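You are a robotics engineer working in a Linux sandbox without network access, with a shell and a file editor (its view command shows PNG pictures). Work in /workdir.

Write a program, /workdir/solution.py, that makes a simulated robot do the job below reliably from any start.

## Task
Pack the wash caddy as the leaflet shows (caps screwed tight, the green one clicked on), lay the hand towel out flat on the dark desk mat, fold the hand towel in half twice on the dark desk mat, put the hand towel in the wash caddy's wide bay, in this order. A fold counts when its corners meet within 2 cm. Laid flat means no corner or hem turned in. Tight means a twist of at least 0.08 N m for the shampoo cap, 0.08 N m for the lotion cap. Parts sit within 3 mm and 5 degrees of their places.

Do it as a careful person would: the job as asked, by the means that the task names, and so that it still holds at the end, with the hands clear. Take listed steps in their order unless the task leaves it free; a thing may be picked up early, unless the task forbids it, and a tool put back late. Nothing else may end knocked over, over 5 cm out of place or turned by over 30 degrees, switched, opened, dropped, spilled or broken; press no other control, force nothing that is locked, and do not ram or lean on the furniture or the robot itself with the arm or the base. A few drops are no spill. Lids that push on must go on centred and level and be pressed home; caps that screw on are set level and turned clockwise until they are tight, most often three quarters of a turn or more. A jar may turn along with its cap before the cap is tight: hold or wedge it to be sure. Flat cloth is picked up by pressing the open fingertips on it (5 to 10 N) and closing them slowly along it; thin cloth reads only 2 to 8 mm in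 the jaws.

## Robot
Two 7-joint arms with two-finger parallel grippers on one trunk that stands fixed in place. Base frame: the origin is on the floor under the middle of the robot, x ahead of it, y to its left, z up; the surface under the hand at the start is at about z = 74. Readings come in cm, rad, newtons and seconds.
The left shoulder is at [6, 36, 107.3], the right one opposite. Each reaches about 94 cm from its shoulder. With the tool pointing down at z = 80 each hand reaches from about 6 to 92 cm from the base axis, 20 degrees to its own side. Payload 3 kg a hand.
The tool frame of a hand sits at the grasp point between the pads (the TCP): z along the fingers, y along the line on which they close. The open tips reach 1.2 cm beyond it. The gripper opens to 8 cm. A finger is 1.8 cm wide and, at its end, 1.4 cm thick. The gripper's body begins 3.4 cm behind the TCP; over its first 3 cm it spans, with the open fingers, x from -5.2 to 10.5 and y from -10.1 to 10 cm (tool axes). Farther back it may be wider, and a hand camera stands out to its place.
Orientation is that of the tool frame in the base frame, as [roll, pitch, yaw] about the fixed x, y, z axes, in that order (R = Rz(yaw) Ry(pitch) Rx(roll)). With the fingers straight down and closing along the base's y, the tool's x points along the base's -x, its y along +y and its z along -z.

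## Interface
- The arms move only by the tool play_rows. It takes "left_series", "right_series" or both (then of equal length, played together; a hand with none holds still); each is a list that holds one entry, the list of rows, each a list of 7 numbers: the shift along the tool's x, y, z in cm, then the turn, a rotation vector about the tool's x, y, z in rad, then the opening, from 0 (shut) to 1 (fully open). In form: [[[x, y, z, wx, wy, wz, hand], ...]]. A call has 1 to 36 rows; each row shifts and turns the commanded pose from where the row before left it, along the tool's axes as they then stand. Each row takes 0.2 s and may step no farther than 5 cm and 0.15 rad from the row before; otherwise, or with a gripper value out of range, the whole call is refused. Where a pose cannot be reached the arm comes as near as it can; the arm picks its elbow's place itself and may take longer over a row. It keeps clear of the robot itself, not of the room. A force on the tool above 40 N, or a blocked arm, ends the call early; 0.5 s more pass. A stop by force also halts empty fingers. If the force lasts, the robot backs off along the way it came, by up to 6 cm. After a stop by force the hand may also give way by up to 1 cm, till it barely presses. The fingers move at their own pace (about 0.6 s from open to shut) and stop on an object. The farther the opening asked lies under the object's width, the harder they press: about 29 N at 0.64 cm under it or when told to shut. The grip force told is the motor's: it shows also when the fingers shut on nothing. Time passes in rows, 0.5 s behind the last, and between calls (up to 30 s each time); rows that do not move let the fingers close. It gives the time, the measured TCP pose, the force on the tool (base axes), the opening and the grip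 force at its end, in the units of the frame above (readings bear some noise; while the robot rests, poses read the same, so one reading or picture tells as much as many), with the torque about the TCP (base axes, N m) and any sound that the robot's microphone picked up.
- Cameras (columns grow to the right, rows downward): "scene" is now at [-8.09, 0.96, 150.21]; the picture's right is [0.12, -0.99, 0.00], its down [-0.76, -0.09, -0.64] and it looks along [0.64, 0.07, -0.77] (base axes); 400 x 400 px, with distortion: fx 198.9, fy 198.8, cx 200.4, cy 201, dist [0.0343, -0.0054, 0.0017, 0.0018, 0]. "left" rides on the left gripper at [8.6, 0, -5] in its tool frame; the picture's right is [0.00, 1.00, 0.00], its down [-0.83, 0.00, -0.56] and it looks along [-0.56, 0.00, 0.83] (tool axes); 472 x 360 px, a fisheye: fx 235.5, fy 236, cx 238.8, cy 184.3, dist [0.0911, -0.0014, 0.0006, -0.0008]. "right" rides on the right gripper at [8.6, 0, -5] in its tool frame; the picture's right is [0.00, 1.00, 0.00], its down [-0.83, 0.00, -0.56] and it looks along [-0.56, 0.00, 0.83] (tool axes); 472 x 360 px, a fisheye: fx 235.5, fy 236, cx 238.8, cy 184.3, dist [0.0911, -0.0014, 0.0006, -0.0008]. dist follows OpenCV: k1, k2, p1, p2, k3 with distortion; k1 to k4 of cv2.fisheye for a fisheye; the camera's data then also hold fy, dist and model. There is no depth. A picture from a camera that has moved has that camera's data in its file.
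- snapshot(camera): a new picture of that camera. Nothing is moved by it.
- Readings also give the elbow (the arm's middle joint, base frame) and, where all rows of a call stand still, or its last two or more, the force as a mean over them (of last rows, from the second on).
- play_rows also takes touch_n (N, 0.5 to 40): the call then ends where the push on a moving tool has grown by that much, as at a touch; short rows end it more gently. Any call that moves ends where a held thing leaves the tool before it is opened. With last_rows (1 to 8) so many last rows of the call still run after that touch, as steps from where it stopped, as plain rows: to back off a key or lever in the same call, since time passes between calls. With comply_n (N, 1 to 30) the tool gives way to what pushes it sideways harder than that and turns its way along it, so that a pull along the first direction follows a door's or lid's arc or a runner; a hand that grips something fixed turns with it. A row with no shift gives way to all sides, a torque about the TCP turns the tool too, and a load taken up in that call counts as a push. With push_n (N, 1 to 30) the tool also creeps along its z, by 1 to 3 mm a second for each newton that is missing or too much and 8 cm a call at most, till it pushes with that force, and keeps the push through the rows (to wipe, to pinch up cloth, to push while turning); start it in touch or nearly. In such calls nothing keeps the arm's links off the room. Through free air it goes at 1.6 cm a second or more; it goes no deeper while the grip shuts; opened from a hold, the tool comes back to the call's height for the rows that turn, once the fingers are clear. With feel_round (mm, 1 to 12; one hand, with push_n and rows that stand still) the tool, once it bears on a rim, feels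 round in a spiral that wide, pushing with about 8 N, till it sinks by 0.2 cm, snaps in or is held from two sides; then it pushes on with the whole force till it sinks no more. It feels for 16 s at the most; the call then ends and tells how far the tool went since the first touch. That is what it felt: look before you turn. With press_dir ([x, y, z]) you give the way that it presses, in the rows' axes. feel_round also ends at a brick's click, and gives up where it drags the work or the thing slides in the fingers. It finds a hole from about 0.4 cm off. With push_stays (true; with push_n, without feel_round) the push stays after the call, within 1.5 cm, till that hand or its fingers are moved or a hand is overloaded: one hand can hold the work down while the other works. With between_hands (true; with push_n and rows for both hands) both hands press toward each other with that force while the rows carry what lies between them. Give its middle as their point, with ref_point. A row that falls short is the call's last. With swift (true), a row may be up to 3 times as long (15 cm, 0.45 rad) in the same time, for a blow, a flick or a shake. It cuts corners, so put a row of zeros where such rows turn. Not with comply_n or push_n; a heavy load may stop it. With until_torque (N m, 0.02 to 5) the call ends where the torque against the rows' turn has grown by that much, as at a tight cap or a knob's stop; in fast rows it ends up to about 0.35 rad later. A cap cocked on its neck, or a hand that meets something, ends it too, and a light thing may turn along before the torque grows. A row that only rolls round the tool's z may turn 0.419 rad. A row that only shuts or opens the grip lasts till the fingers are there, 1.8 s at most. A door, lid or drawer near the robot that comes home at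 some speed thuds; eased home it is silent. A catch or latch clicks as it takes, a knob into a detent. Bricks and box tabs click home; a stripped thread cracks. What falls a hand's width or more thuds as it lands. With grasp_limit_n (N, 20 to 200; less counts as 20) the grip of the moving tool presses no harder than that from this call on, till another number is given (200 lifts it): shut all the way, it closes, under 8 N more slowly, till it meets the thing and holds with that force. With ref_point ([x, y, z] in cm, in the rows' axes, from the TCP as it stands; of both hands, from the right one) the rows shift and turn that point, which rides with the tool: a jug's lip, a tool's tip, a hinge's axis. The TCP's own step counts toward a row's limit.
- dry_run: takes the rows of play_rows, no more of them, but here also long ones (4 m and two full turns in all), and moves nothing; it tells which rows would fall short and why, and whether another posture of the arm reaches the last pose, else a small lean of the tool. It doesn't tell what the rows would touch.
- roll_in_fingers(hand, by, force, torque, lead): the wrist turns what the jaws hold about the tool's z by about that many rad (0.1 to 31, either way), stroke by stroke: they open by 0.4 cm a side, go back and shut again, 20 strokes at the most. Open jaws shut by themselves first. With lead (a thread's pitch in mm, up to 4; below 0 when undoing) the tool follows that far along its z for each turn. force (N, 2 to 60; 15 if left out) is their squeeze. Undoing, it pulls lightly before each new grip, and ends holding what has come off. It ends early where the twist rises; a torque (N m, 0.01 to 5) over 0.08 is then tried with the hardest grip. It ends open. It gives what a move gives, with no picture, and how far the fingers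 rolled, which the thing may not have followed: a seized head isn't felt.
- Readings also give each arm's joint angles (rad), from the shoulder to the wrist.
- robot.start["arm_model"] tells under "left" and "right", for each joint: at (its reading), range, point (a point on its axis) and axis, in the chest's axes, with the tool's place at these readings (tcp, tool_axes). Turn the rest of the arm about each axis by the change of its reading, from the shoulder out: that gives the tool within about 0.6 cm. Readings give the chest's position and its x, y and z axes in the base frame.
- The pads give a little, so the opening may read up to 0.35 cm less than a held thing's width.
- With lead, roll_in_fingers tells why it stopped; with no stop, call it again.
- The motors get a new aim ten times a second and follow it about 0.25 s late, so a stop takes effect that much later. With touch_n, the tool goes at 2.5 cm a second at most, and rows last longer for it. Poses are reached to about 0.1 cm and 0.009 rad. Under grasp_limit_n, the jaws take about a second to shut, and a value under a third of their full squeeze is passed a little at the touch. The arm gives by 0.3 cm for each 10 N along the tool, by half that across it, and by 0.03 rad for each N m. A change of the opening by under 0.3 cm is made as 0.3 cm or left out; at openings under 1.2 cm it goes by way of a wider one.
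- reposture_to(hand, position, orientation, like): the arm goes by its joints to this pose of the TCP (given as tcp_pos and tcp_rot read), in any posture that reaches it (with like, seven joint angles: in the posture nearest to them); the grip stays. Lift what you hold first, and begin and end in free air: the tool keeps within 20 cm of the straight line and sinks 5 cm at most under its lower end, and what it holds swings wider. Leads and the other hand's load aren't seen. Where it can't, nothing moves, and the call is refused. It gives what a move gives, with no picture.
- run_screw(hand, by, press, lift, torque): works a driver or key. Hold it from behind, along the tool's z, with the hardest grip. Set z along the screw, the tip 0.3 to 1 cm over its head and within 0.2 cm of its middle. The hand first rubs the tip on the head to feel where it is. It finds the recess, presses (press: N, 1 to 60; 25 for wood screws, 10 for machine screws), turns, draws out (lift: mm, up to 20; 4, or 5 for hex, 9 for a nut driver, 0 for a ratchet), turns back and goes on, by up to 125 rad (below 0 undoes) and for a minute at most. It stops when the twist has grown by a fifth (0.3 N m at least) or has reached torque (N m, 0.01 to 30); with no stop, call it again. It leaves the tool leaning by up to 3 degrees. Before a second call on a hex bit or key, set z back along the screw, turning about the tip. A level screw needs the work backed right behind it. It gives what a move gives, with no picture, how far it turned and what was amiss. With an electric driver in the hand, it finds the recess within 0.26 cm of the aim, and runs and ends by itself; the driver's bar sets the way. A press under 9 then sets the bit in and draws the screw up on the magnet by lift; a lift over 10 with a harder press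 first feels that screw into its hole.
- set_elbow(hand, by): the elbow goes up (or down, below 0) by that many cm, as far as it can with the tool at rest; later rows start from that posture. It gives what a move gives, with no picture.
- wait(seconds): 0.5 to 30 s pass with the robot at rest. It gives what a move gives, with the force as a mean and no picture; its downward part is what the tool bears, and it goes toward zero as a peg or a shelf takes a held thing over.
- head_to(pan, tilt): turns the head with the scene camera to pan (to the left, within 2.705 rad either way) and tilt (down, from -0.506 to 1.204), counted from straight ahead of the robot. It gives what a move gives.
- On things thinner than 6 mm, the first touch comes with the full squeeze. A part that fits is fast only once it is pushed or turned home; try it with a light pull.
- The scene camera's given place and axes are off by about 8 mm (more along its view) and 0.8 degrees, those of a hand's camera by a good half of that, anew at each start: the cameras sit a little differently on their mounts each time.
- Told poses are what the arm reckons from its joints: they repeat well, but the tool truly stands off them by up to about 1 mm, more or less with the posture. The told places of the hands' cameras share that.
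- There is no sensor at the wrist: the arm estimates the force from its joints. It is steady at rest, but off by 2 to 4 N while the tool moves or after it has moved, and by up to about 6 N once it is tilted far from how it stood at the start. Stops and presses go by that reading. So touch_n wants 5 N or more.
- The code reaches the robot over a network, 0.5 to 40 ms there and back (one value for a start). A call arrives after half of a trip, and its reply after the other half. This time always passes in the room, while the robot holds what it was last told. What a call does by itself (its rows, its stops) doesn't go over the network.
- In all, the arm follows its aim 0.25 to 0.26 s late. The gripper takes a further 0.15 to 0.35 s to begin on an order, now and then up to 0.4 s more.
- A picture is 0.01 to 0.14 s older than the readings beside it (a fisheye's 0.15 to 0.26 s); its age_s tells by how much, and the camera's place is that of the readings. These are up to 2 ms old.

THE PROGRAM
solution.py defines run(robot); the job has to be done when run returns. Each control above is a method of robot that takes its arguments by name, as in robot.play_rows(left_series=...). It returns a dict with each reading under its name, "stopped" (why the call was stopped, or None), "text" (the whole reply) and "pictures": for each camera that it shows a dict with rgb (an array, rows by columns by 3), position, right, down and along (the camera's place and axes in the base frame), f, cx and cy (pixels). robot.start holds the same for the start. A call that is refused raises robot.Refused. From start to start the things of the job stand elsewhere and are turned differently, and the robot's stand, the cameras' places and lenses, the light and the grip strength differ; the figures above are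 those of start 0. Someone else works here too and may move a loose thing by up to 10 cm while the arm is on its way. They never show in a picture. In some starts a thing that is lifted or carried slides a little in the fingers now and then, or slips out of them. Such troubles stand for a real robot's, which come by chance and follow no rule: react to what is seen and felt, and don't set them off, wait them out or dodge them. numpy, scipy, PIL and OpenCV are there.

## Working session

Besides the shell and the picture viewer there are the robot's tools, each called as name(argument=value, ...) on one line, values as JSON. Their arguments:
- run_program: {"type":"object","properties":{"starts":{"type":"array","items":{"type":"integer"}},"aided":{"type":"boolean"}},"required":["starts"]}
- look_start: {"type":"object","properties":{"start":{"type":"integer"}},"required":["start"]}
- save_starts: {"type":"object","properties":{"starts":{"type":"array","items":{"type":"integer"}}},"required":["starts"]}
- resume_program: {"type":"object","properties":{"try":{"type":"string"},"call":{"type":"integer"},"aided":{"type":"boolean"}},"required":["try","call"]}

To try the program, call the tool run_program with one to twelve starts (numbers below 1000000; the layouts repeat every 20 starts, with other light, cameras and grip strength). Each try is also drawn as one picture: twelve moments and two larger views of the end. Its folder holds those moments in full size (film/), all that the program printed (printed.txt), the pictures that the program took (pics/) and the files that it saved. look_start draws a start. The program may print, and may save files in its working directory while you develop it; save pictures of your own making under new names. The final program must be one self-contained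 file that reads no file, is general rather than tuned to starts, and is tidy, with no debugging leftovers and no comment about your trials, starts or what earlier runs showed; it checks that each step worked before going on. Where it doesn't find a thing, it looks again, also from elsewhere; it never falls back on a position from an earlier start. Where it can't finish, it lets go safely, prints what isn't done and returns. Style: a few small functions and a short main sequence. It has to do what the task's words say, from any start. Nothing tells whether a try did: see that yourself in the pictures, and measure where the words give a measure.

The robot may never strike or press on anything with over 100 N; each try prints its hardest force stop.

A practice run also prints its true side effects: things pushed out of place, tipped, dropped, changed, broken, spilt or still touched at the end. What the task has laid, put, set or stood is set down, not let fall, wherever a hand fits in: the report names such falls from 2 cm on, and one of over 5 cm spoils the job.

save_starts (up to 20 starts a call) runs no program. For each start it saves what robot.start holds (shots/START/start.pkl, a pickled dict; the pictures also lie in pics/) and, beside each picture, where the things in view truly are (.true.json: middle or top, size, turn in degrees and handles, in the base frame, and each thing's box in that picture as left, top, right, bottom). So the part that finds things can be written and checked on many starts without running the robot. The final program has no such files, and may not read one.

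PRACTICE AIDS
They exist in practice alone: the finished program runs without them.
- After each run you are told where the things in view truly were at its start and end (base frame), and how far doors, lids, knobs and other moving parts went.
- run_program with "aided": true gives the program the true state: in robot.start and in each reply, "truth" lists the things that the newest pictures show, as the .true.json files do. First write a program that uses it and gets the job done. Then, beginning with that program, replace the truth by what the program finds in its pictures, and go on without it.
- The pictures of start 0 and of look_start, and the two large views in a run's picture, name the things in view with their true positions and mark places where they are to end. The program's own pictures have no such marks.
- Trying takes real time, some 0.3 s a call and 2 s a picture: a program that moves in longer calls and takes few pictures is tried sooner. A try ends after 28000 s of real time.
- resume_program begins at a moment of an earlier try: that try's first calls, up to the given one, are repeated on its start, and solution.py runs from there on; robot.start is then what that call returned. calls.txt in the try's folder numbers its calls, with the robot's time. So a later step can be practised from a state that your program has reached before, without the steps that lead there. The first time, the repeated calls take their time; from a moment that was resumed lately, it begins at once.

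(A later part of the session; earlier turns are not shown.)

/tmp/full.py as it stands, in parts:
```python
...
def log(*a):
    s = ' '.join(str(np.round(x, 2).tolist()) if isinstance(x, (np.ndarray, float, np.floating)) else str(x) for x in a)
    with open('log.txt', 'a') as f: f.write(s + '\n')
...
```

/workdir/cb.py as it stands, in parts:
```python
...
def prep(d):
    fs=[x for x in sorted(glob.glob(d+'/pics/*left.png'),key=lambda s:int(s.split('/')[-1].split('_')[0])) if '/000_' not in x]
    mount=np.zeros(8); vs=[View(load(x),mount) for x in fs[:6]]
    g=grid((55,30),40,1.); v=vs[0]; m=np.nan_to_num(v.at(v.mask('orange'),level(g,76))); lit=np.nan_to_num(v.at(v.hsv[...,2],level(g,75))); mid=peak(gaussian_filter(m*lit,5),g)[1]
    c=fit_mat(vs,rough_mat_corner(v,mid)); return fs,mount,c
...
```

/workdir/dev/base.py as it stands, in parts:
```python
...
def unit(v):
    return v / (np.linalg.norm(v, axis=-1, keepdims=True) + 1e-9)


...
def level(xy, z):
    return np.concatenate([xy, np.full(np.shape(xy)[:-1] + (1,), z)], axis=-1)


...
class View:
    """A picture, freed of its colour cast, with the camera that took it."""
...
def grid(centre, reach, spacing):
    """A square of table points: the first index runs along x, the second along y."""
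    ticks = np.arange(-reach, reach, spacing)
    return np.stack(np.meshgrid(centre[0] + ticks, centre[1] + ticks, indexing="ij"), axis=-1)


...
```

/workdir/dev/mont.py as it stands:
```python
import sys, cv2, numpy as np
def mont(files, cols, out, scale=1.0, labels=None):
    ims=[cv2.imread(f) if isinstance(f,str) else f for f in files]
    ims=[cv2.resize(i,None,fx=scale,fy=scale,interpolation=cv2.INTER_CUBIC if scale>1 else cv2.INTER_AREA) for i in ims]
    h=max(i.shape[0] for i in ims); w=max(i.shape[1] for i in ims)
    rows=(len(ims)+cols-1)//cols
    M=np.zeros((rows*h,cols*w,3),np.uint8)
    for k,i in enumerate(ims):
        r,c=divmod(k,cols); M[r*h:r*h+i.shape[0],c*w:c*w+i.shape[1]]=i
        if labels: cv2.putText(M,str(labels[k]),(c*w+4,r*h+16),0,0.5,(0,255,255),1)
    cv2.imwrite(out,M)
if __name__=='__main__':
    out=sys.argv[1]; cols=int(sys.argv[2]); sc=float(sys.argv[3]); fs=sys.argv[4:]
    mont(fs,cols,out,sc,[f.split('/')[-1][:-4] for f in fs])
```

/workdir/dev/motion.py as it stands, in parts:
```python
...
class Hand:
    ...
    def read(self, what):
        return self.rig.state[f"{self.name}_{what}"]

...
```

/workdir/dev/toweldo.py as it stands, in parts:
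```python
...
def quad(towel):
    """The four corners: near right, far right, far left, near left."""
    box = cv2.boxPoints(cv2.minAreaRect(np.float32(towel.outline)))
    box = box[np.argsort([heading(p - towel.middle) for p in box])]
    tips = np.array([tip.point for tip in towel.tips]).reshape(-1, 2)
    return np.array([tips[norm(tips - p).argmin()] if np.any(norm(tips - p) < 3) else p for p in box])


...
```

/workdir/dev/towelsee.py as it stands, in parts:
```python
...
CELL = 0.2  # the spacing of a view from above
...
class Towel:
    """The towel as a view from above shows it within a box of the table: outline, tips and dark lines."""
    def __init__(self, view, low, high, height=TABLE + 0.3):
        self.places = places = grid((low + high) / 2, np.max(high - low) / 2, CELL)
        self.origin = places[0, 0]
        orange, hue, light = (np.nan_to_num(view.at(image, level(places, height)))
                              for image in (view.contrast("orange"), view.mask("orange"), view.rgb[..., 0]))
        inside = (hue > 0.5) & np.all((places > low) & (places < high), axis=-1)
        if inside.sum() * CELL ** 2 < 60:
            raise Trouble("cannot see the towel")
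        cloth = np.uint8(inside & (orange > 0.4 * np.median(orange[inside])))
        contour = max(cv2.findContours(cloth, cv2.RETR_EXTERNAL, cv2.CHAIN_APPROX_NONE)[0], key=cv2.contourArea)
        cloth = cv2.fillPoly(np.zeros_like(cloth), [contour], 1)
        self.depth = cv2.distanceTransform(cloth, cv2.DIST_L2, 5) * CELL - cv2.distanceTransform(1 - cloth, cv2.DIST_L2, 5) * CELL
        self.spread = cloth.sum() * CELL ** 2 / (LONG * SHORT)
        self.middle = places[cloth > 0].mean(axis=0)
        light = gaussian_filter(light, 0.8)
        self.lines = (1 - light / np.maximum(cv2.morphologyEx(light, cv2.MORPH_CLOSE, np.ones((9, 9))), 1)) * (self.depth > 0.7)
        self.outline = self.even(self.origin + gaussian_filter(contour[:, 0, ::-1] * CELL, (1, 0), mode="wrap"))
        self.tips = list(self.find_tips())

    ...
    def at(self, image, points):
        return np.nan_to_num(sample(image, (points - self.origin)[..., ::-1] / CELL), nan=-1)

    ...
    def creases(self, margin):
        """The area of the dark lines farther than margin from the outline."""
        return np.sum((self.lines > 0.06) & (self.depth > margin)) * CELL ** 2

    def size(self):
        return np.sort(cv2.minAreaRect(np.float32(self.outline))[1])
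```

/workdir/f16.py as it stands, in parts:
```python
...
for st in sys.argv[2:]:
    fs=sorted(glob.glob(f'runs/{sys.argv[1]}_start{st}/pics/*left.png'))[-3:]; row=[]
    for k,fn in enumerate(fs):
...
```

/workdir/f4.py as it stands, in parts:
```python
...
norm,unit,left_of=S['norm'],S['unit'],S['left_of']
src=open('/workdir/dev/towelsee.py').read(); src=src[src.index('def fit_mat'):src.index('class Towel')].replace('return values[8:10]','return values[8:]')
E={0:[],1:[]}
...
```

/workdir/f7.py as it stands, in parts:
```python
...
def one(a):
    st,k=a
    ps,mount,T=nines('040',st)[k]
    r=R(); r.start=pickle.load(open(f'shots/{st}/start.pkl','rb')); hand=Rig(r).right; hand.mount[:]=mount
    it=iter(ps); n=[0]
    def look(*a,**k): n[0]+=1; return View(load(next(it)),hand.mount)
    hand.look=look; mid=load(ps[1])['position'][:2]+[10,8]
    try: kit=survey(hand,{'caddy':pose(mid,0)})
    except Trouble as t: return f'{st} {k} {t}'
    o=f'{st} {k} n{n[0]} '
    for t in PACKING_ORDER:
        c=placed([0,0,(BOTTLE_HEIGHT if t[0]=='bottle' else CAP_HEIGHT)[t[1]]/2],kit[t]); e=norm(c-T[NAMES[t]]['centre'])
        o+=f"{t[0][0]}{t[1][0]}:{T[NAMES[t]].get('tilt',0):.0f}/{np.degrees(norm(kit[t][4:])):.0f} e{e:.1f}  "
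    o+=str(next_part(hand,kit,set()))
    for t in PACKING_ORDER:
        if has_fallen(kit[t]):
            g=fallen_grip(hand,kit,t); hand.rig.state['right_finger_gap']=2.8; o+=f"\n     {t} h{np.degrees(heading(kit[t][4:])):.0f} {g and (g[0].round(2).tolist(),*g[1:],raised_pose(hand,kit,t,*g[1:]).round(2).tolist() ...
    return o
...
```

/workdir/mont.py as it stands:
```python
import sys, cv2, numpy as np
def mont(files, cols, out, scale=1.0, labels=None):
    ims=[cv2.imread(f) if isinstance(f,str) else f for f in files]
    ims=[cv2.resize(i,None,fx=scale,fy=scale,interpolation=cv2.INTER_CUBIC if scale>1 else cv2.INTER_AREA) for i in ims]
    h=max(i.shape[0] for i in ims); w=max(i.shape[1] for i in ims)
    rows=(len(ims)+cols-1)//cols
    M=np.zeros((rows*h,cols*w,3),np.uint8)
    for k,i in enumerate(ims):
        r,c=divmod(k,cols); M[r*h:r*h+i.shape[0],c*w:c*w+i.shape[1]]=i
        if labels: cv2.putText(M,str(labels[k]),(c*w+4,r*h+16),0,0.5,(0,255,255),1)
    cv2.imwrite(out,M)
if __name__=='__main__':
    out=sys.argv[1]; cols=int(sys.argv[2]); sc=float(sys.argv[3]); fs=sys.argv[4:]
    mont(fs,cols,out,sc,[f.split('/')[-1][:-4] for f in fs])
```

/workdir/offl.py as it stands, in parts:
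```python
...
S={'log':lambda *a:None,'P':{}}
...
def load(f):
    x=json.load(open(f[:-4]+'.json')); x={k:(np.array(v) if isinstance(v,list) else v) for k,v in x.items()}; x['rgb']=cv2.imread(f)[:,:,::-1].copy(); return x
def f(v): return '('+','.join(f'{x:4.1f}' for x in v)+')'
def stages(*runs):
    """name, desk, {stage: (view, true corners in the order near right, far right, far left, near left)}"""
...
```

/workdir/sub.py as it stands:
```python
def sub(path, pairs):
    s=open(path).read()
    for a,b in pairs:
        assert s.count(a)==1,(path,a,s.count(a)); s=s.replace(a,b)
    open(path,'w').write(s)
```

View /workdir/runs/050_start187/film.png

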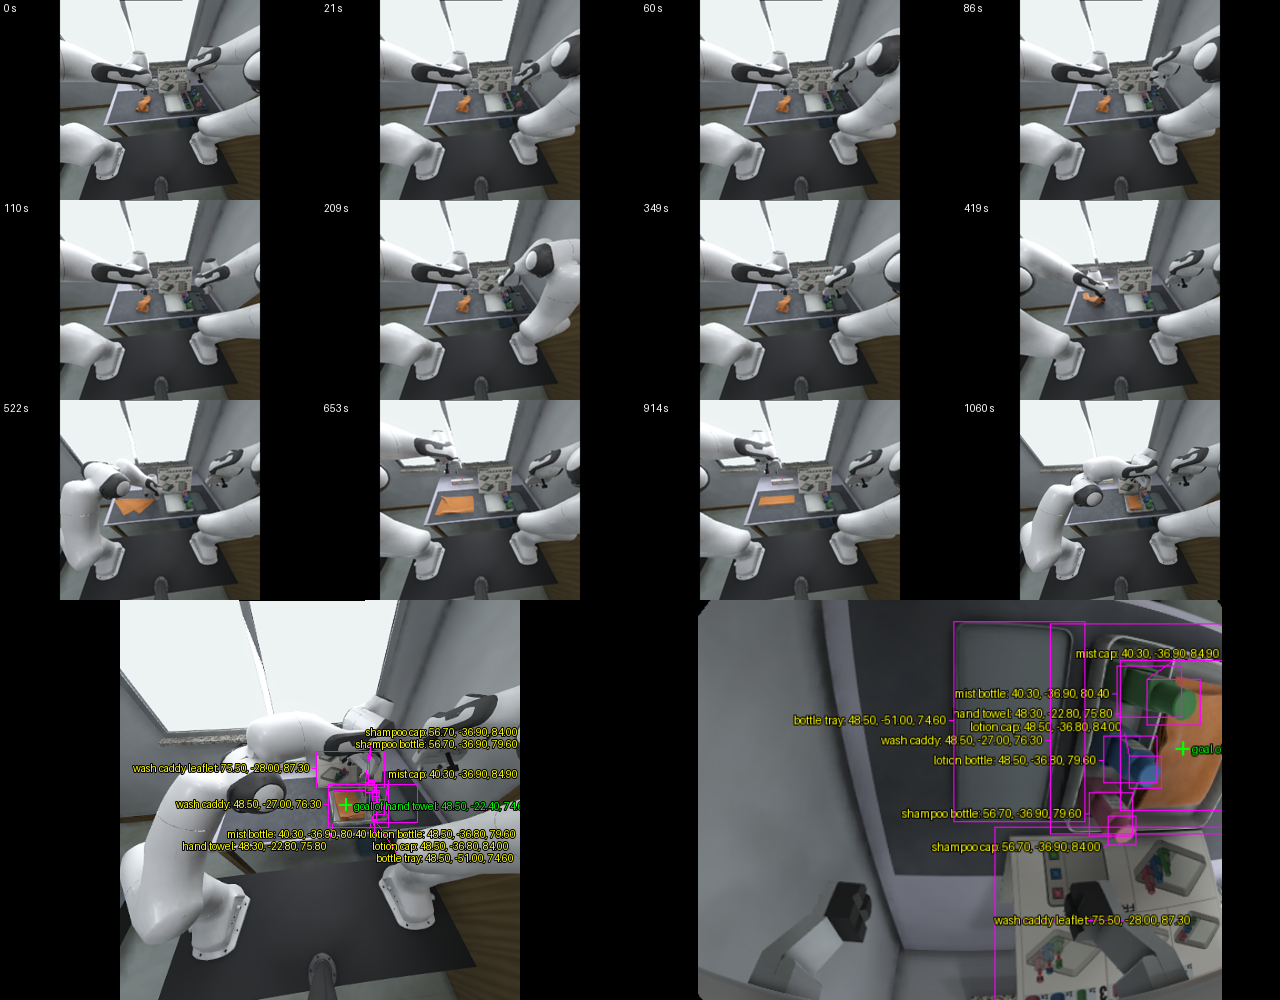

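```bash
cd /workdir; for s in 180 181 183 184 185 186 187 191 192 193 195 199; do echo -n "$s: "; grep -B1 roll_in runs/050_start$s/calls.txt | grep -v '^--' | awk '{if($4=="roll_in_fingers") printf "%.0f ", $2-p; p=$2}'; echo; done; sed -n 55,80p runs/050_start187/calls.txt | tr '\n' ';'; echo; sed -n 55,78p runs/050_start180/calls.txt | tr '\n' ';'
cat > cr.py <<'EOF'
# all top views of a clean run's towel part
import sys
from cb import *
from mont import mont
for st in sys.argv[2:]:
    d=f'runs/{sys.argv[1]}_start{st}'; fs,mount,c=prep(d); ims=[]
    for fn in fs[6:]:
        v=View(load(fn),mount); inbay=v.camera['position'][2]<106 and v.camera['position'][1]<c[1]-50
        bay=c+[17.8,-70.4]
        try: T=Towel(v,bay-18,bay+18,76) if inbay else Towel(v,c+[-4,-80],c+[50,4],74.7)
        except Exception: continue
        g=grid(T.middle,26,.26); im=np.stack([np.nan_to_num(v.at(v.rgb[...,k],level(g,75))) for k in (2,1,0)],-1)[:200,:200]
        im=np.uint8(np.clip(im[::-1,::-1],0,255)).copy(); cv2.putText(im,f'{st} {f(T.size())} {T.creases(1.4):.1f} {T.creases(2.2):.1f}',(2,195),0,.38,(255,255,0),1); ims.append(im)
    mont(ims,9,f'v/r{st}.png')
EOF
python3 cr.py 050 185 199 187 195; python3 -c "
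import cv2,numpy as np
cv2.imwrite('v/a.png',np.vstack([cv2.imread(f'v/r{s}.png') for s in (185,199)]));cv2.imwrite('v/b.png',np.vstack([cv2.imread(f'v/r{s}.png') for s in (187,195)]))"
```

```text
180: 59 60 
181: 60 60 
183: 60 61 
184: 62 61 
185: 60 59 
186: 60 60 
187: 70 59 
191: 61 60 
192: 61 60 
193: 61 60 
195: 57 57 
199: 57 58 
55 105.8 s play_rows;56 110.0 s play_rows;57 110.0 s snapshot;58 114.0 s play_rows;59 114.0 s snapshot;60 117.6 s play_rows;61 117.6 s snapshot;62 124.6 s play_rows;63 124.7 s snapshot;64 125.6 s play_rows;65 128.0 s play_rows;66 129.7 s play_rows;67 130.6 s play_rows;68 134.4 s play_rows;69 134.4 s snapshot;70 135.6 s play_rows;71 136.8 s play_rows;72 138.7 s play_rows;73 209.1 s roll_in_fingers;74 210.4 s play_rows;75 211.2 s play_rows;76 212.5 s play_rows;77 215.2 s play_rows;78 216.8 s play_rows;79 218.3 s play_rows;80 219.5 s play_rows;
55 105.4 s play_rows;56 109.6 s play_rows;57 109.6 s snapshot;58 113.6 s play_rows;59 113.6 s snapshot;60 117.2 s play_rows;61 117.2 s snapshot;62 124.1 s play_rows;63 124.2 s snapshot;64 125.1 s play_rows;65 127.4 s play_rows;66 129.2 s play_rows;67 130.1 s play_rows;68 133.8 s play_rows;69 133.8 s snapshot;70 135.0 s play_rows;71 136.6 s play_rows;72 195.9 s roll_in_fingers;73 197.4 s play_rows;74 198.2 s play_rows;75 199.9 s play_rows;76 202.6 s play_rows;77 204.2 s play_rows;78 205.7 s play_rows;
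```

View /workdir/v/a.png

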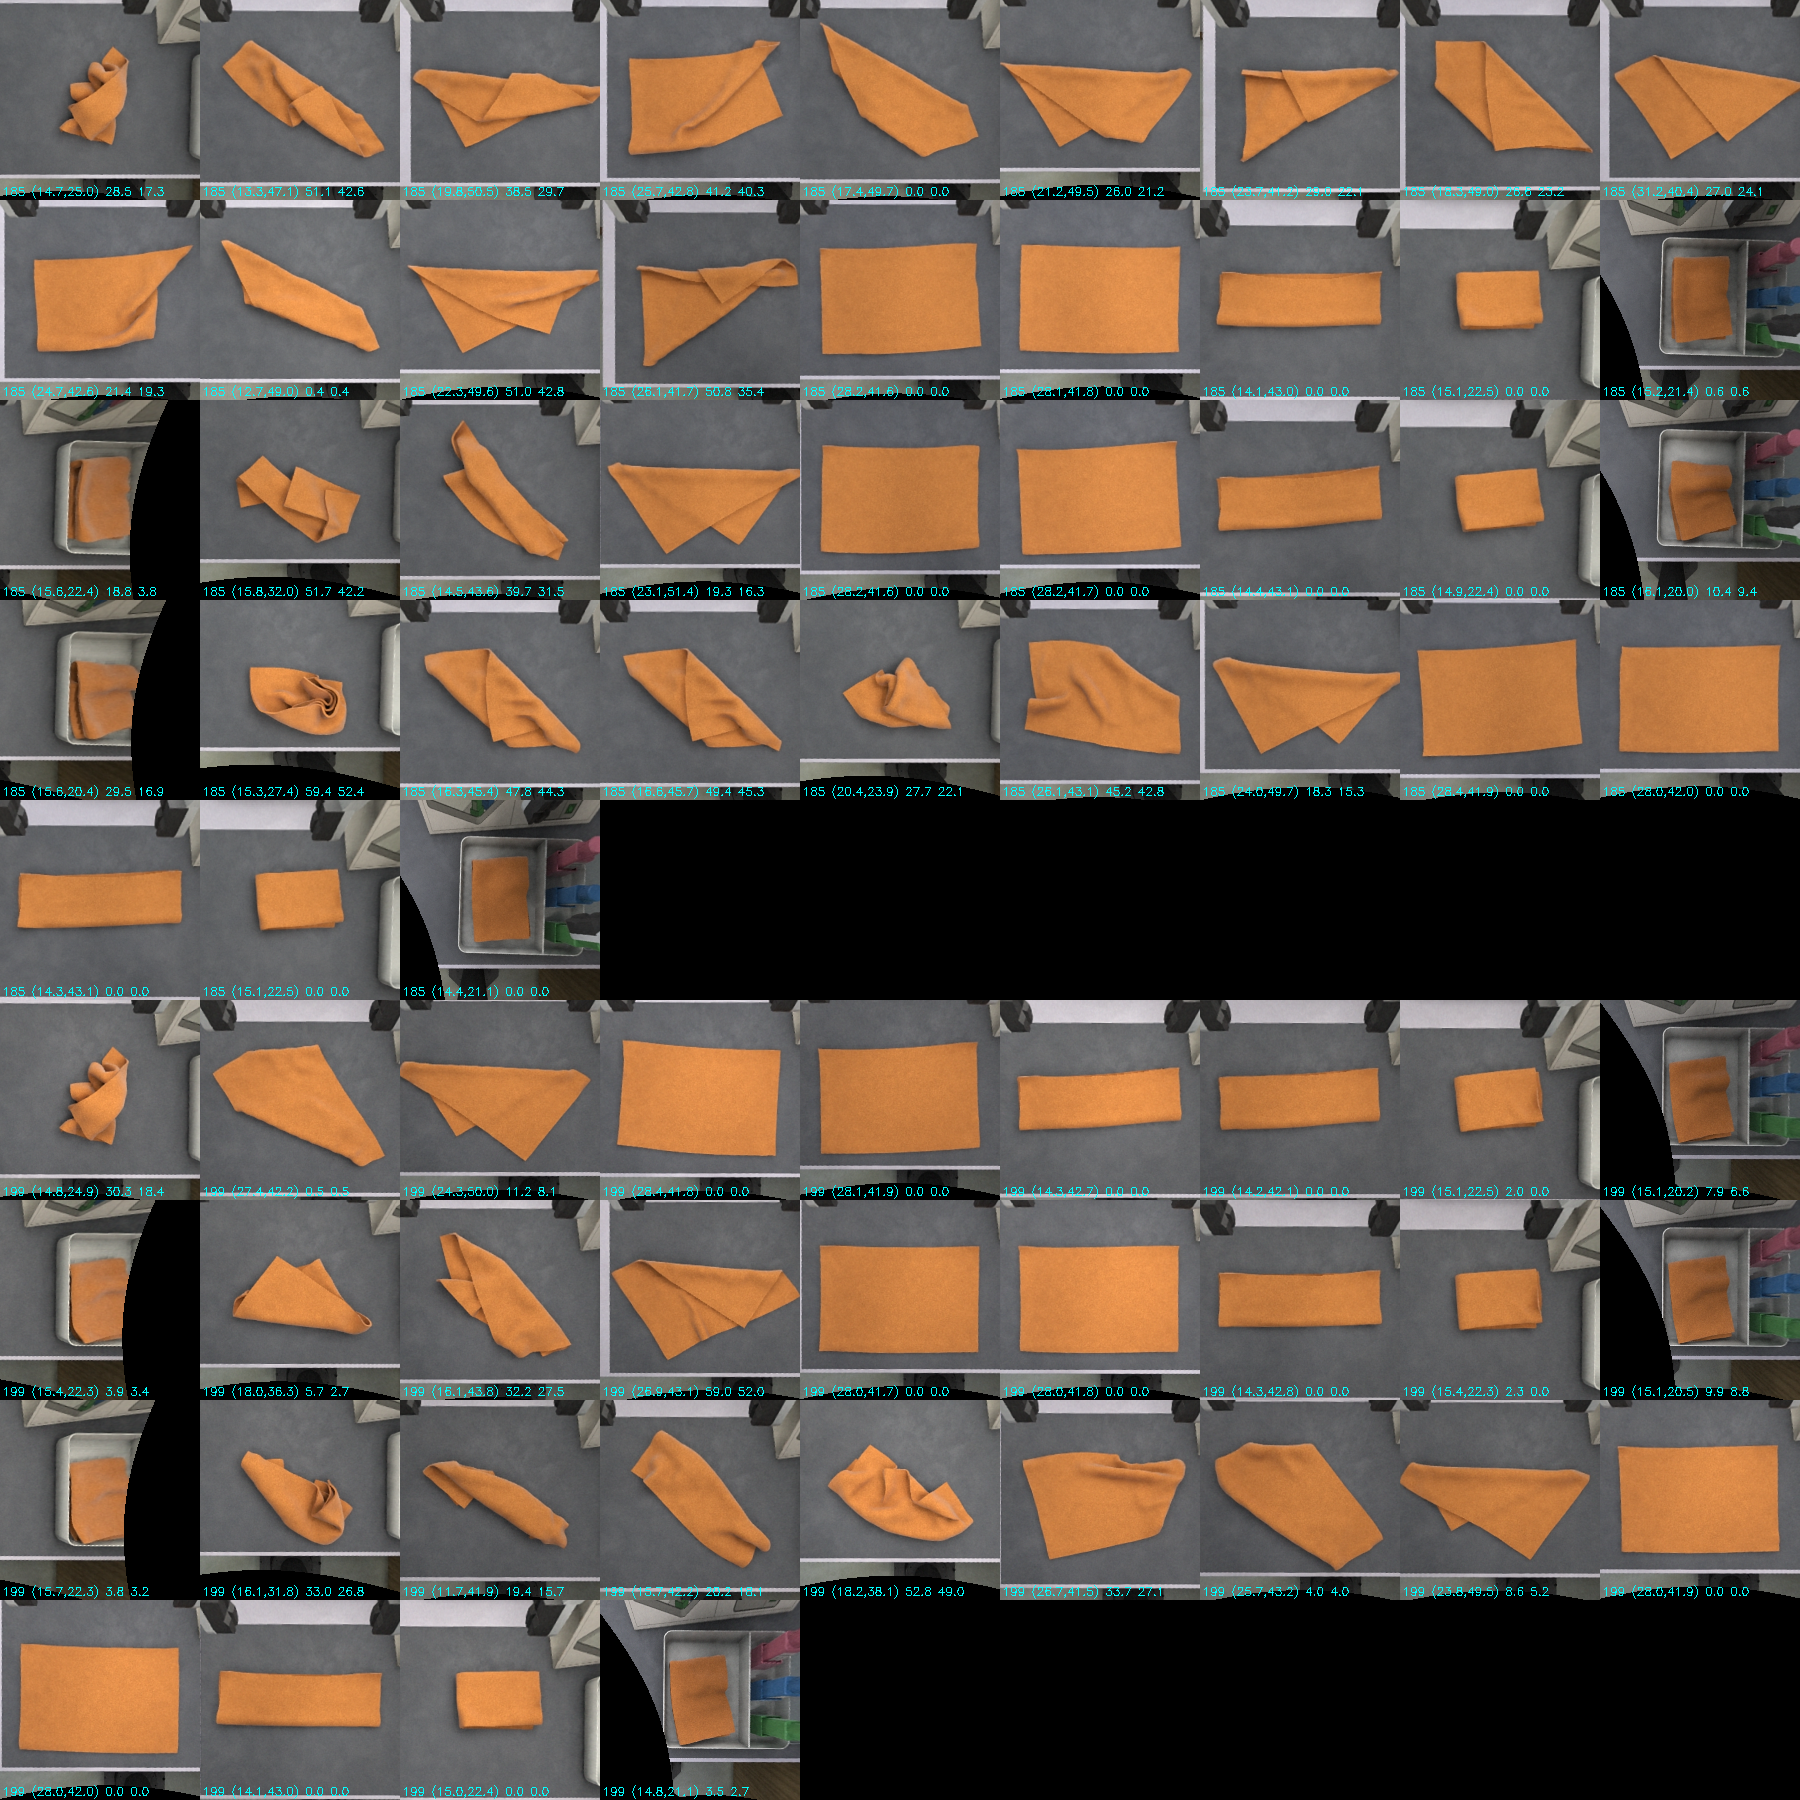

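```bash
cd /workdir; cmp solution.py dev/solution_050.py && echo same; cat dev/kitsee.py; grep -n -i -E "start [0-9]|run [0-9]|trial|debug|open\(|truth|todo:|earlier" solution.py
```

```text
same
# ---------------------------------------------------------------- finding the kit
# A kit maps "caddy", ("bottle", colour) and ("cap", colour) to the poses of their feet.
# The caddy's place is that of its middle socket.

SOCKETS = {"pink": 8.2, "green": -8.2, "blue": 0.0}  # along the caddy, as the leaflet shows them
BAY = (0.0, 14.35)
CADDY_FLOOR, CADDY_RIM, TRAY_FLOOR = TABLE + 0.6, TABLE + 4.7, TABLE + 0.4
BOTTLE_HEIGHT = {"pink": 10.0, "green": 11.6, "blue": 10.0}
CAP_HEIGHT = {"pink": 2.0, "green": 3.6, "blue": 2.0}
CAP_HOME = {"pink": 8.4, "green": 8.5, "blue": 8.4}  # a closed cap's rim above the bottle's foot

Solid = namedtuple("Solid", "thing colour points clean")  # clean: the heights at which its outline is fitted
Marks = namedtuple("Marks", "view thing points normals edges sought")


def prism(*rings):
    """The vertices of a square prism with rounded edges, from (half width, radius, height) rings."""
    angles = np.linspace(0, np.pi / 2, 6) + np.arange(4)[:, None] * np.pi / 2
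    signs = np.sign(toward(angles.mean(axis=1))).T[:, None]
    return np.vstack([level(((half - r) * signs + r * toward(angles.T).T).reshape(-1, 2), z) for half, r, z in rings])


def kit_solids():
    for colour, along in SOCKETS.items():
        yield Solid("caddy", colour, prism((2.3, 0.01, 0), (2.3, 0.01, 4.1)) + [along, 0, 0], (2.8, 9))
        yield Solid(("bottle", colour), colour, prism((1.78, 0.5, 0), (1.78, 0.5, 8.32), (1.3, 0.05, 8.65)), (4.5, 9))
        yield Solid(("bottle", colour), colour, prism((1.1, 1.1, 8.7), (1.1, 1.1, BOTTLE_HEIGHT[colour])), (0, 0))
        yield Solid(("cap", colour), colour, prism((1.45, 1.45, 0), (1.45, 1.45, CAP_HEIGHT[colour])), (0.3, 9))


SOLIDS = list(kit_solids())


def placed(points, place):
    return np.asarray(points) @ attitude(place).T + place[:3]


def socket(kit, colour):
    return np.r_[placed([SOCKETS[colour], 0, 0], kit["caddy"]), kit["caddy"][3:]]


def has_fallen(place):
    return norm(place[4:]) > 0


def is_home(kit, thing):
    kind, colour = thing
    if kind == "bottle":
        return norm(kit[thing][:2] - socket(kit, colour)[:2]) < 0.6
    return CADDY_RIM < kit[thing][2] < CADDY_FLOOR + CAP_HOME[colour] + 0.3


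def outline(view, solid, kit):
    """The solid's own vertices that make its outline in the view, and that outline in pixels."""
    points = placed(solid.points, kit[solid.thing])
    rays = view.rays(points)
    hull = cv2.convexHull(np.float32(rays[:, :2] / np.maximum(rays[:, 2:], 0.1)), returnPoints=False)[:, 0]
    return solid.points[hull], np.float32(view.project(points[hull]))


def share_seen(views, masks, places, heights):
    """For each place, the share of the views whose mask is set there at these heights."""
    values = np.array([view.at(mask, level(places, z)) for view, mask in zip(views, masks) for z in heights])
    return np.nansum(values, axis=0) / np.maximum(np.isfinite(values).sum(axis=0), 0.7 * len(values))


def kit_middle(view):
    """Where the three colours lie closest together on the table."""
    places = grid((65, 0), 70, 1.0)
    near = [gaussian_filter(share_seen([view], [view.mask(c)], places, [TABLE + 4]), 7) for c in SOCKETS]
    score, middle = peak(np.min(near, axis=0), places)
    return middle if score > 0.02 else None


def search_kit(views, middle, fallen, spacing=0.3):
    """The rough places of those things that the views agree on; those of the fallen ones are given."""
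    places = grid(middle, 27, spacing)
    masks = {colour: [view.mask(colour) for view in views] for colour in SOCKETS}

    def fill(colour, heights, width):
        return uniform_filter(share_seen(views, masks[colour], places, heights), int(width / spacing) | 1)

    rims = {colour: fill(colour, [CADDY_RIM - 0.3], 4.8) for colour in SOCKETS}
    rows = [(sum(np.sqrt(np.roll(np.maximum(rims[c], 0), np.rint(-along * toward(yaw) / spacing).astype(int), (0, 1)))
                 for c, along in SOCKETS.items()), yaw) for yaw in np.arange(-1.0, 1.01, 0.05)]
    scores, yaw = max(rows, key=lambda entry: entry[0].max())
    score, xy = peak(scores, places)
    kit = {"caddy": pose(xy, CADDY_FLOOR, yaw)} if score > 1.5 else {}
    for colour in SOCKETS:
        score, xy = peak(fill(colour, TABLE + np.array([6.0, 7.5, 8.8]), 3.3), places)
        if score < 0.5 and ("bottle", colour) not in fallen:
            continue
        packed = "caddy" in kit and xy[1] > kit["caddy"][1] - 4
        kit["bottle", colour] = fallen.get(("bottle", colour), pose(xy, CADDY_FLOOR if packed else TRAY_FLOOR, yaw))
        capped = packed * share_seen(views, masks[colour], grid(xy, 0.4, 0.2), [CADDY_FLOOR + BOTTLE_HEIGHT[colour]]).mean()
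        for (view, mask), solid in product(zip(views, masks[colour]), SOLIDS):
            if solid.colour == colour and solid.thing in kit:
                cv2.fillConvexPoly(mask, np.int32(outline(view, solid, kit)[1]), 0)
        loose, spot = peak(fill(colour, TRAY_FLOOR + CAP_HEIGHT[colour] * np.array([0.4, 0.9]), 2.1), places)
        if max(capped, loose) > 0.45:
            kit["cap", colour] = pose(spot, TRAY_FLOOR) if loose > capped else pose(xy, CADDY_FLOOR + CAP_HOME[colour])
    return kit | fallen


def outline_marks(view, kit, width):
    """For each solid: points of its free outline, their normals in the picture and the edge pixels found there."""
    solids = [solid for solid in SOLIDS if solid.thing in kit]
    shapes = [outline(view, solid, kit) for solid in solids]
    depths = [norm(view.rays(placed(solid.points.mean(axis=0), kit[solid.thing]))) for solid in solids]
    for solid, (vertices, pixels), depth in zip(solids, shapes, depths):
        run = np.r_[0, np.cumsum(norm(np.roll(pixels, -1, axis=0) - pixels))]
        stations = np.linspace(0, run[-1], 60, endpoint=False) + [[0], [0.3]]
        own = np.stack([np.interp(stations, run, np.r_[axis, axis[0]]) for axis in vertices.T], axis=-1)
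        here, next_to = view.project(placed(own, kit[solid.thing]))
        normals = left_of(unit(next_to - here))
        normals *= np.sign(np.sum(normals * (here - pixels.mean(axis=0)), axis=1))[:, None]
        edges, found = colour_edges(view, solid.colour, here, normals, width)
        low, high = (-1, 10) if has_fallen(kit[solid.thing]) else solid.clean
        free = (own[0, :, 2] > low) & (own[0, :, 2] < high)
        for other, (_, cover), other_depth in zip(solids, shapes, depths):
            if other is not solid and (other_depth < depth or other.colour == solid.colour):
                free &= np.array([cv2.pointPolygonTest(cover, point, True) < -2 for point in here.tolist()])
        yield Marks(view, solid.thing, own[0][free & found], normals[free & found], edges[free & found], free.sum())


def leeway(thing, place):
    """How far each number of the place may be off."""
    if has_fallen(place):
        return pose((1, 1), 1, 0.3, (0.3, 0.3))
    return pose((1, 1), 0.01 if thing == "caddy" else 0.03 if place[2] < CADDY_RIM else 1, 0.3)


def fit_kit(views, kit, calibrate=False):
    """Moves the things (and the camera on its mount) until their outlines lie on the colour edges."""
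    start = np.r_[views[0].mount, np.ravel(list(kit.values()))]
    slack = np.r_[MOUNT_SLACK * calibrate, np.ravel([leeway(*entry) for entry in kit.items()])]

    def misfit(values):
        places = dict(zip(kit, values[8:].reshape(-1, 6)))
        return np.concatenate([np.sum((m.view.project(placed(m.points, places[m.thing]), values[:8]) - m.edges) * m.normals, axis=1)
                               for m in marks])

    values = start
    for width in (8, 6, 4, 3, 2.5):
        marks = [mark for view in views for mark in outline_marks(view, kit, width)]
        values = robust_fit(misfit, values, start, slack, width / 5)
        kit = dict(zip(kit, values[8:].reshape(-1, 6)))
        views[0].mount[:] = values[:8]
    return kit


def support(views, kit, things, width=1.5):
    """The share of the things' free outline along which the views show a colour edge."""
    marks = [m for view in views for m in outline_marks(view, kit, width) if m.thing in things]
    return sum(len(m.points) for m in marks) / max(sum(m.sought for m in marks), 10)


def stands(views, kit, thing):
    """Whether the thing plainly shows upright."""
    return thing in kit and support(views, kit, [thing]) > (0.35 if is_home(kit, thing) else 0.76)


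def lying(centre, length, yaw, lean=np.pi / 2):
    """The place of a thing of that length that has tipped by lean toward yaw."""
    p = pose((0, 0), 0, yaw, lean * toward(yaw))
    return np.r_[centre - length / 2 * attitude(p)[:, 2], p[3:]]


def fallen_bottle_guesses(views, middle, kit, colour):
    """The bottle along the longest lump of its colour, either way round."""
    places, heights = grid(middle, 27, 0.5), np.arange(TABLE, TABLE + 12, 0.5)
    masks = [cv2.morphologyEx(view.mask(colour), cv2.MORPH_CLOSE, np.ones((35, 35))) for view in views]  # closed over the label
    beside_socket = norm(places - socket(kit, colour)[:2]) > 3
    filled = uniform_filter(np.dstack([share_seen(views, masks, places, [z]) * beside_socket for z in heights]), 7, mode="constant")

    def lump(yaw, lean):
        step = np.rint(lying(0, 12, yaw, lean)[:3]).astype(int)
        return filled + np.roll(filled, step, (0, 1, 2)) + np.roll(filled, -step, (0, 1, 2))

    yaw, lean = max(product(np.arange(0, 6.2, 0.26), (0.4, 0.7, 1.1, 1.5)), key=lambda way: lump(*way).max())
    centre = peak(lump(yaw, lean), np.stack([level(places, z) for z in heights], axis=2))[1]
    return [lying(centre, 8.8, yaw, lean), lying(centre, 8.8, yaw + np.pi, np.pi - lean)]


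def fallen_place(views, middle, kit, thing):
    """The thing's place if it fits the views clearly better lying or leaning than upright, or None."""
    kind, colour = thing
    if kind == "bottle":
        guesses = fallen_bottle_guesses(views, middle, kit, colour)
    else:  # a cap's outline is the same either way round; its top is taken to point right, as the hand lays it
        guesses = [lying(kit[thing][:3] + [0, 0, 1.45], CAP_HEIGHT[colour], yaw) for yaw in (-0.4, -1.2, -2.0, -2.8) if thing in kit]
    fits = [fit_kit(views, {"caddy": kit["caddy"], thing: guess}) for guess in guesses]
    scores = [support(views, fit, [thing]) * (0.15 < norm(fit[thing][4:]) < 2.1) for fit in fits]
    log('FALLEN', thing, np.array(scores), support(views, kit, [thing]), [fit[thing].round(2).tolist() for fit in fits])
    if max(scores, default=0) > max(0.6, support(views, kit, [thing]) + 0.1):
        return fits[np.argmax(scores)][thing]


def with_fallen(views, middle, kit):
    """The kit with the true places of those things that have fallen over."""
    fallen = {}
    for thing in product(("bottle", "cap"), SOCKETS):
        if not stands(views, kit, thing) and (place := fallen_place(views, middle, kit, thing)) is not None:
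            fallen[thing] = place
            kit = fit_kit(views, search_kit(views, middle, fallen))
    return kit


def shows_label(view, kit, thing):
    """Whether the upright bottle's label is on the side toward the robot."""
    place = pose(kit[thing], kit[thing][2], wrap(kit[thing][3], np.pi / 2))
    face = placed([(-1.8, y, z) for y, z in product((-0.7, 0, 0.7), (5.5, 6, 6.5))], place)
    log('LABEL', np.nan_to_num(view.at(view.mask(thing[1]), face)).mean())
    return np.nan_to_num(view.at(view.mask(thing[1]), face)).mean() < 0.7


def shows_hollow(view, kit, thing):
    """Whether the standing cap is upside down: then its middle is far darker than its rim."""
    top = np.nan_to_num(view.at(view.contrast(thing[1]), level(grid(kit[thing], 1.4, 0.1), kit[thing][2] + CAP_HEIGHT[thing[1]])))
    log('HOLLOW', np.median(top[10:18, 10:18]) / np.percentile(top, 90))
    return np.median(top[10:18, 10:18]) < 0.7 * np.percentile(top, 90)
```

```bash
cd /workdir; cat > cv.py <<'EOF'
import sys
from cb import *
from mont import mont
ims=[]
for st in sys.argv[2:]:
    d=f'runs/{sys.argv[1]}_start{st}'; fs,mount,c=prep(d); bay=c+[17.8,-70.4]
    v=View(load(fs[-1]),mount); T=Towel(v,bay-18,bay+18,76)
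    g=grid(T.middle+[-4,0],10,.05); im=np.stack([np.nan_to_num(v.at(v.rgb[...,k],level(g,76))) for k in (2,1,0)],-1)[:300,:400]
    im=np.uint8(np.clip(im[::-1,::-1]*200/np.percentile(im[...,2],80),0,255)).copy(); cv2.putText(im,f'{st} {f(T.size())} {f([T.creases(x) for x in (.7,1,1.4,2.2)])}',(2,15),0,.5,(255,255,0),1); ims.append(im)
mont(ims,4,'v/a.png')
EOF
python3 cv.py 050 180 181 183 184 185 186 187 191 192 193 195 199
```

```text
(no output)
```

View /workdir/v/a.png

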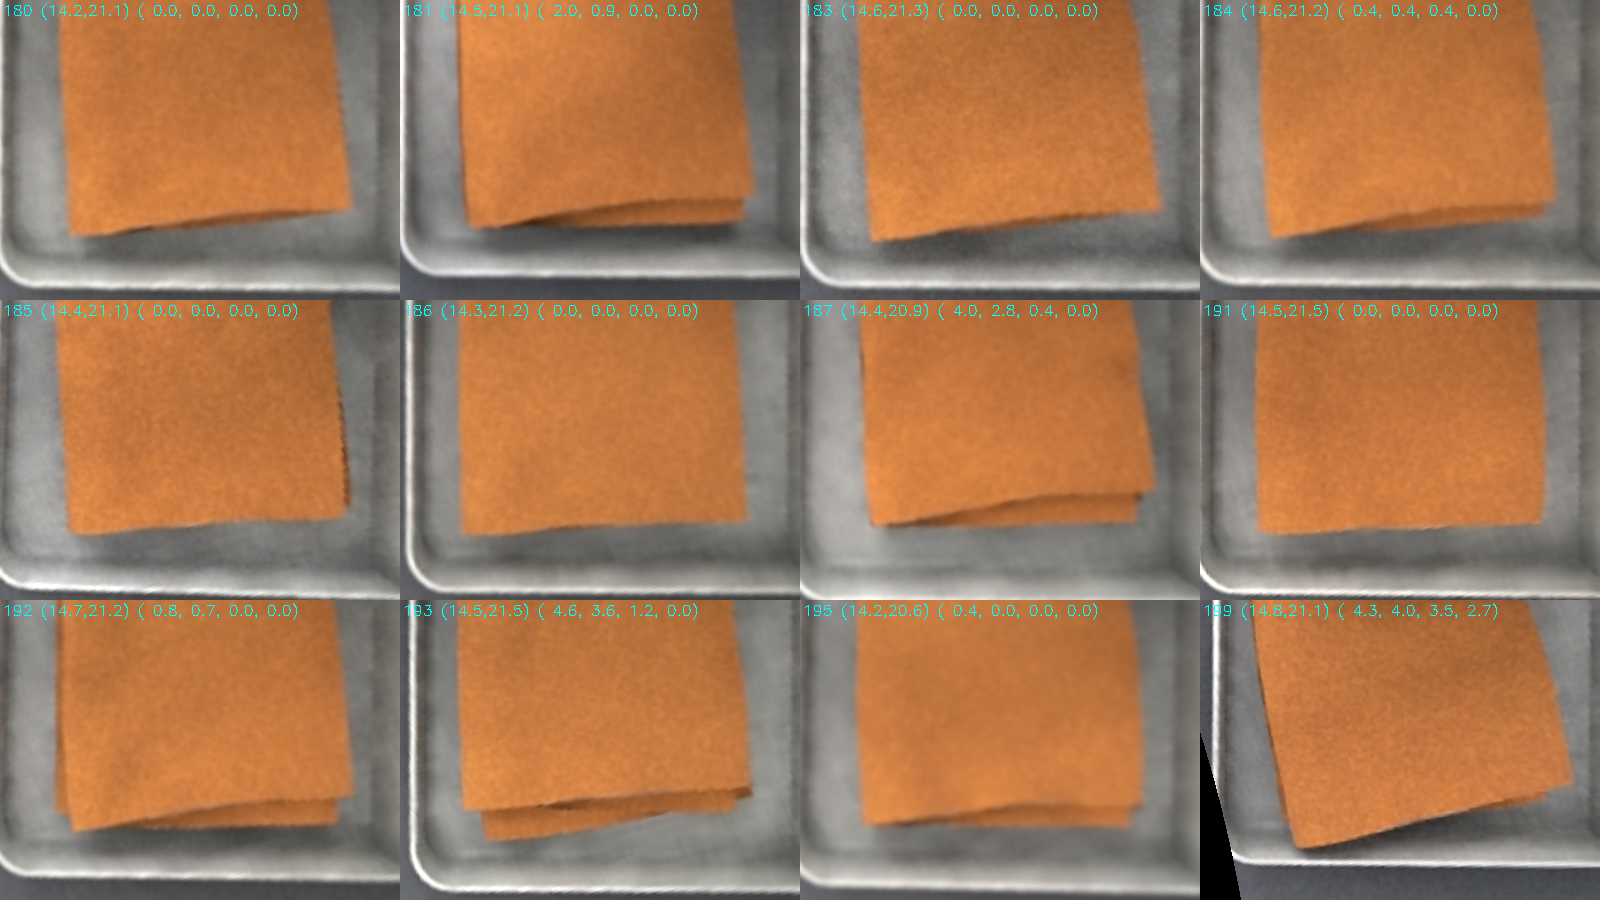

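```bash
cd /workdir; cp dev/towelsee.py dev/towelsee_050.py; cp dev/toweldo.py dev/toweldo_050.py; python3 - <<'EOF'
from sub import sub
sub('dev/towelsee.py',[("        light = gaussian_filter(light, 0.8)\n","        self.light = light = gaussian_filter(light, 0.8)\n"),
('''    def size(self):''','''    def ledge(self, corner, end, side):
        """How far a lower, shaded layer stands out at the end beside that corner; end and side are the corners next to it."""
        points = corner + np.arange(-2, 5, CELL)[:, None, None] * unit(side - corner) + np.arange(2.6, 5, CELL)[:, None] * unit(end - corner)
        depth, light = (self.at(image, points).mean(axis=1) for image in (self.depth, self.light))
        rises = light[4:] / light[:-4] * (depth[:-4] > 0.3)
        log('LEDGE', rises.max(), depth[rises.argmax() + 2])
        return depth[rises.argmax() + 2] if rises.max() > 1.06 else 0.0

    def size(self):''')])
EOF
cat > ml.py <<'EOF'
import sys
from cb import *
LG=[]; S['log']=lambda *a: LG.append(a)
rows=[]
def meas(T):
    q=quad(T); r=T.ledge(q[0],q[3],q[1]); return f'ledge {r:.1f} rise {LG[-1][1]:.2f} at {LG[-1][2]:.1f}'
for name,desk,st in stages('028','030','038'):
    if 3 not in st: continue
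    v,C=st[3]; b=desk.caddy+[0,-9.9]; T=Towel(v,b-18,b+18,76); top=C[C[:,2].argmax()]
    rows.append((top[0]-C[:,0].min(),name,meas(T)))
for d in sorted(glob.glob('runs/049_start*')):
    L=open(d+'/log.txt').read().split('\n'); pics=[x for x in sorted(glob.glob(d+'/pics/*.png')) if '/000_' not in x]; k=-1
    for l in L:
        if ' snap ' in l: k+=1
        if l.startswith('DESK'): mount=np.array([float(x) for x in re.findall(r'-?\d+\.\d*',l)][4:])
        if l.startswith('BLOOK laid'):
            n=[float(x) for x in re.findall(r'-?\d+\.?\d*',l)]; b=np.array(n[:2]); C=np.array(n[-12:]).reshape(4,3); top=C[C[:,2].argmax()]
            T=Towel(View(load(pics[k]),mount),b-18,b+18,76); rows.append((top[0]-C[:,0].min(),d[5:],meas(T)))
for st,t in ((180,.3),(181,1.4),(183,.3),(184,1.),(185,0),(186,0),(187,1.7),(191,.1),(192,1.6),(193,1.3),(195,1.2),(199,.9)):
    fs,mount,c=prep(f'runs/050_start{st}'); b=c+[17.8,-70.4]; rows.append((t,str(st),meas(Towel(View(load(fs[-1]),mount),b-18,b+18,76))))
for r in sorted(rows): print(f'{r[0]:.1f}',*r[1:])
EOF
python3 ml.py | paste - - 
```

```text
Traceback (most recent call last):
  File "/workdir/ml.py", line 9, in <module>
    v,C=st[3]; b=desk.caddy+[0,-9.9]; T=Towel(v,b-18,b+18,76); top=C[C[:,2].argmax()]
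                                        ~~~~~^^^^^^^^^^^^^^^^
  File "towelsee", line 64, in __init__
Trouble: cannot see the towel
```

```bash
cd /workdir; python3 - <<'EOF'
from sub import sub
sub('ml.py',[("    if 3 not in st: continue\n","    if 3 not in st or st[3][1][:,1].max()>desk.caddy[1]: continue\n")])
EOF
python3 ml.py | paste - - 
```

```text
0.0 030/40 ledge 0.7 rise 1.12 at 0.7	0.0 030/46 ledge 0.8 rise 1.09 at 0.8
0.0 038/115 ledge 0.8 rise 1.11 at 0.8	0.0 038/126 ledge 0.9 rise 1.07 at 0.9
0.0 049_start15 ledge 0.8 rise 1.23 at 0.8	0.0 049_start17 ledge 0.7 rise 1.18 at 0.7
0.0 049_start17 ledge 0.8 rise 1.10 at 0.8	0.0 049_start17 ledge 0.8 rise 1.12 at 0.8
0.0 049_start17 ledge 0.9 rise 1.07 at 0.9	0.0 049_start18 ledge 0.7 rise 1.13 at 0.7
0.0 049_start18 ledge 0.7 rise 1.17 at 0.7	0.0 049_start18 ledge 0.7 rise 1.23 at 0.7
0.0 049_start18 ledge 0.8 rise 1.11 at 0.8	0.0 049_start19 ledge 0.0 rise 1.03 at 0.8
0.0 049_start19 ledge 0.0 rise 1.04 at 0.8	0.0 049_start2 ledge 0.8 rise 1.07 at 0.8
0.0 049_start2 ledge 0.8 rise 1.07 at 0.8	0.0 049_start4 ledge 0.8 rise 1.07 at 0.8
0.0 049_start4 ledge 0.8 rise 1.07 at 0.8	0.0 049_start8 ledge 0.7 rise 1.24 at 0.7
0.0 049_start8 ledge 0.8 rise 1.09 at 0.8	0.0 185 ledge 0.0 rise 1.06 at 0.9
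0.0 186 ledge 0.0 rise 1.05 at 0.9	0.1 049_start19 ledge 0.0 rise 1.05 at 0.8
0.1 191 ledge 0.8 rise 1.08 at 0.8	0.1 049_start15 ledge 0.9 rise 1.34 at 0.9
0.1 049_start8 ledge 0.8 rise 1.15 at 0.8	0.3 038/114 ledge 0.8 rise 1.07 at 0.8
0.3 049_start15 ledge 0.8 rise 1.34 at 0.8	0.3 049_start4 ledge 0.7 rise 1.08 at 0.7
0.3 180 ledge 0.7 rise 1.35 at 0.7	0.3 183 ledge 0.7 rise 1.27 at 0.7
0.3 028/99 ledge 0.8 rise 1.07 at 0.8	0.3 030/49 ledge 0.8 rise 1.15 at 0.8
0.3 049_start8 ledge 0.7 rise 1.27 at 0.7	0.4 030/51 ledge 0.0 rise 1.06 at 0.8
0.4 038/116 ledge 0.8 rise 1.32 at 0.8	0.4 038/121 ledge 0.9 rise 1.17 at 0.9
0.5 030/57 ledge 0.8 rise 1.29 at 0.8	0.5 038/113 ledge 0.8 rise 1.26 at 0.8
0.5 038/120 ledge 0.8 rise 1.10 at 0.8	0.5 049_start2 ledge 0.7 rise 1.40 at 0.7
0.6 049_start2 ledge 0.7 rise 1.39 at 0.7	0.8 038/111 ledge 0.8 rise 1.25 at 0.8
0.8 049_start1 ledge 0.9 rise 1.24 at 0.9	0.8 049_start15 ledge 0.7 rise 1.37 at 0.7
0.8 049_start4 ledge 0.9 rise 1.40 at 0.9	0.9 049_start1 ledge 1.0 rise 1.21 at 1.0
0.9 199 ledge 0.8 rise 1.24 at 0.8	1.0 028/80 ledge 0.9 rise 1.31 at 0.9
1.0 038/112 ledge 1.1 rise 1.19 at 1.1	1.0 038/117 ledge 0.8 rise 1.35 at 0.8
1.0 049_start1 ledge 1.0 rise 1.29 at 1.0	1.0 184 ledge 0.7 rise 1.21 at 0.7
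1.1 028/83 ledge 0.9 rise 1.23 at 0.9	1.1 028/81 ledge 0.7 rise 1.40 at 0.7
1.1 028/86 ledge 1.0 rise 1.32 at 1.0	1.1 028/89 ledge 1.3 rise 1.16 at 1.3
1.1 049_start1 ledge 1.3 rise 1.18 at 1.3	1.1 049_start14 ledge 0.9 rise 1.20 at 0.9
1.2 195 ledge 1.4 rise 1.17 at 1.4	1.3 028/84 ledge 1.5 rise 1.22 at 1.5
1.3 193 ledge 1.2 rise 1.23 at 1.2	1.3 049_start0 ledge 1.5 rise 1.20 at 1.5
1.4 028/87 ledge 1.5 rise 1.24 at 1.5	1.4 038/118 ledge 1.1 rise 1.26 at 1.1
1.4 049_start0 ledge 1.4 rise 1.21 at 1.4	1.4 049_start0 ledge 1.7 rise 1.19 at 1.7
1.4 181 ledge 1.6 rise 1.26 at 1.6	1.5 028/88 ledge 1.4 rise 1.24 at 1.4
1.5 028/98 ledge 0.9 rise 1.40 at 0.9	1.5 049_start0 ledge 1.6 rise 1.25 at 1.6
1.5 049_start12 ledge 1.0 rise 1.19 at 1.0	1.5 049_start12 ledge 1.1 rise 1.17 at 1.1
1.5 049_start12 ledge 1.3 rise 1.17 at 1.3	1.6 192 ledge 1.7 rise 1.21 at 1.7
1.6 049_start12 ledge 1.3 rise 1.18 at 1.3	1.7 187 ledge 1.8 rise 1.24 at 1.8
2.4 049_start14 ledge 2.3 rise 1.15 at 2.3	2.4 049_start19 ledge 1.1 rise 1.31 at 1.1
3.1 049_start14 ledge 2.3 rise 1.13 at 2.3	3.1 049_start14 ledge 3.1 rise 1.13 at 3.1
```

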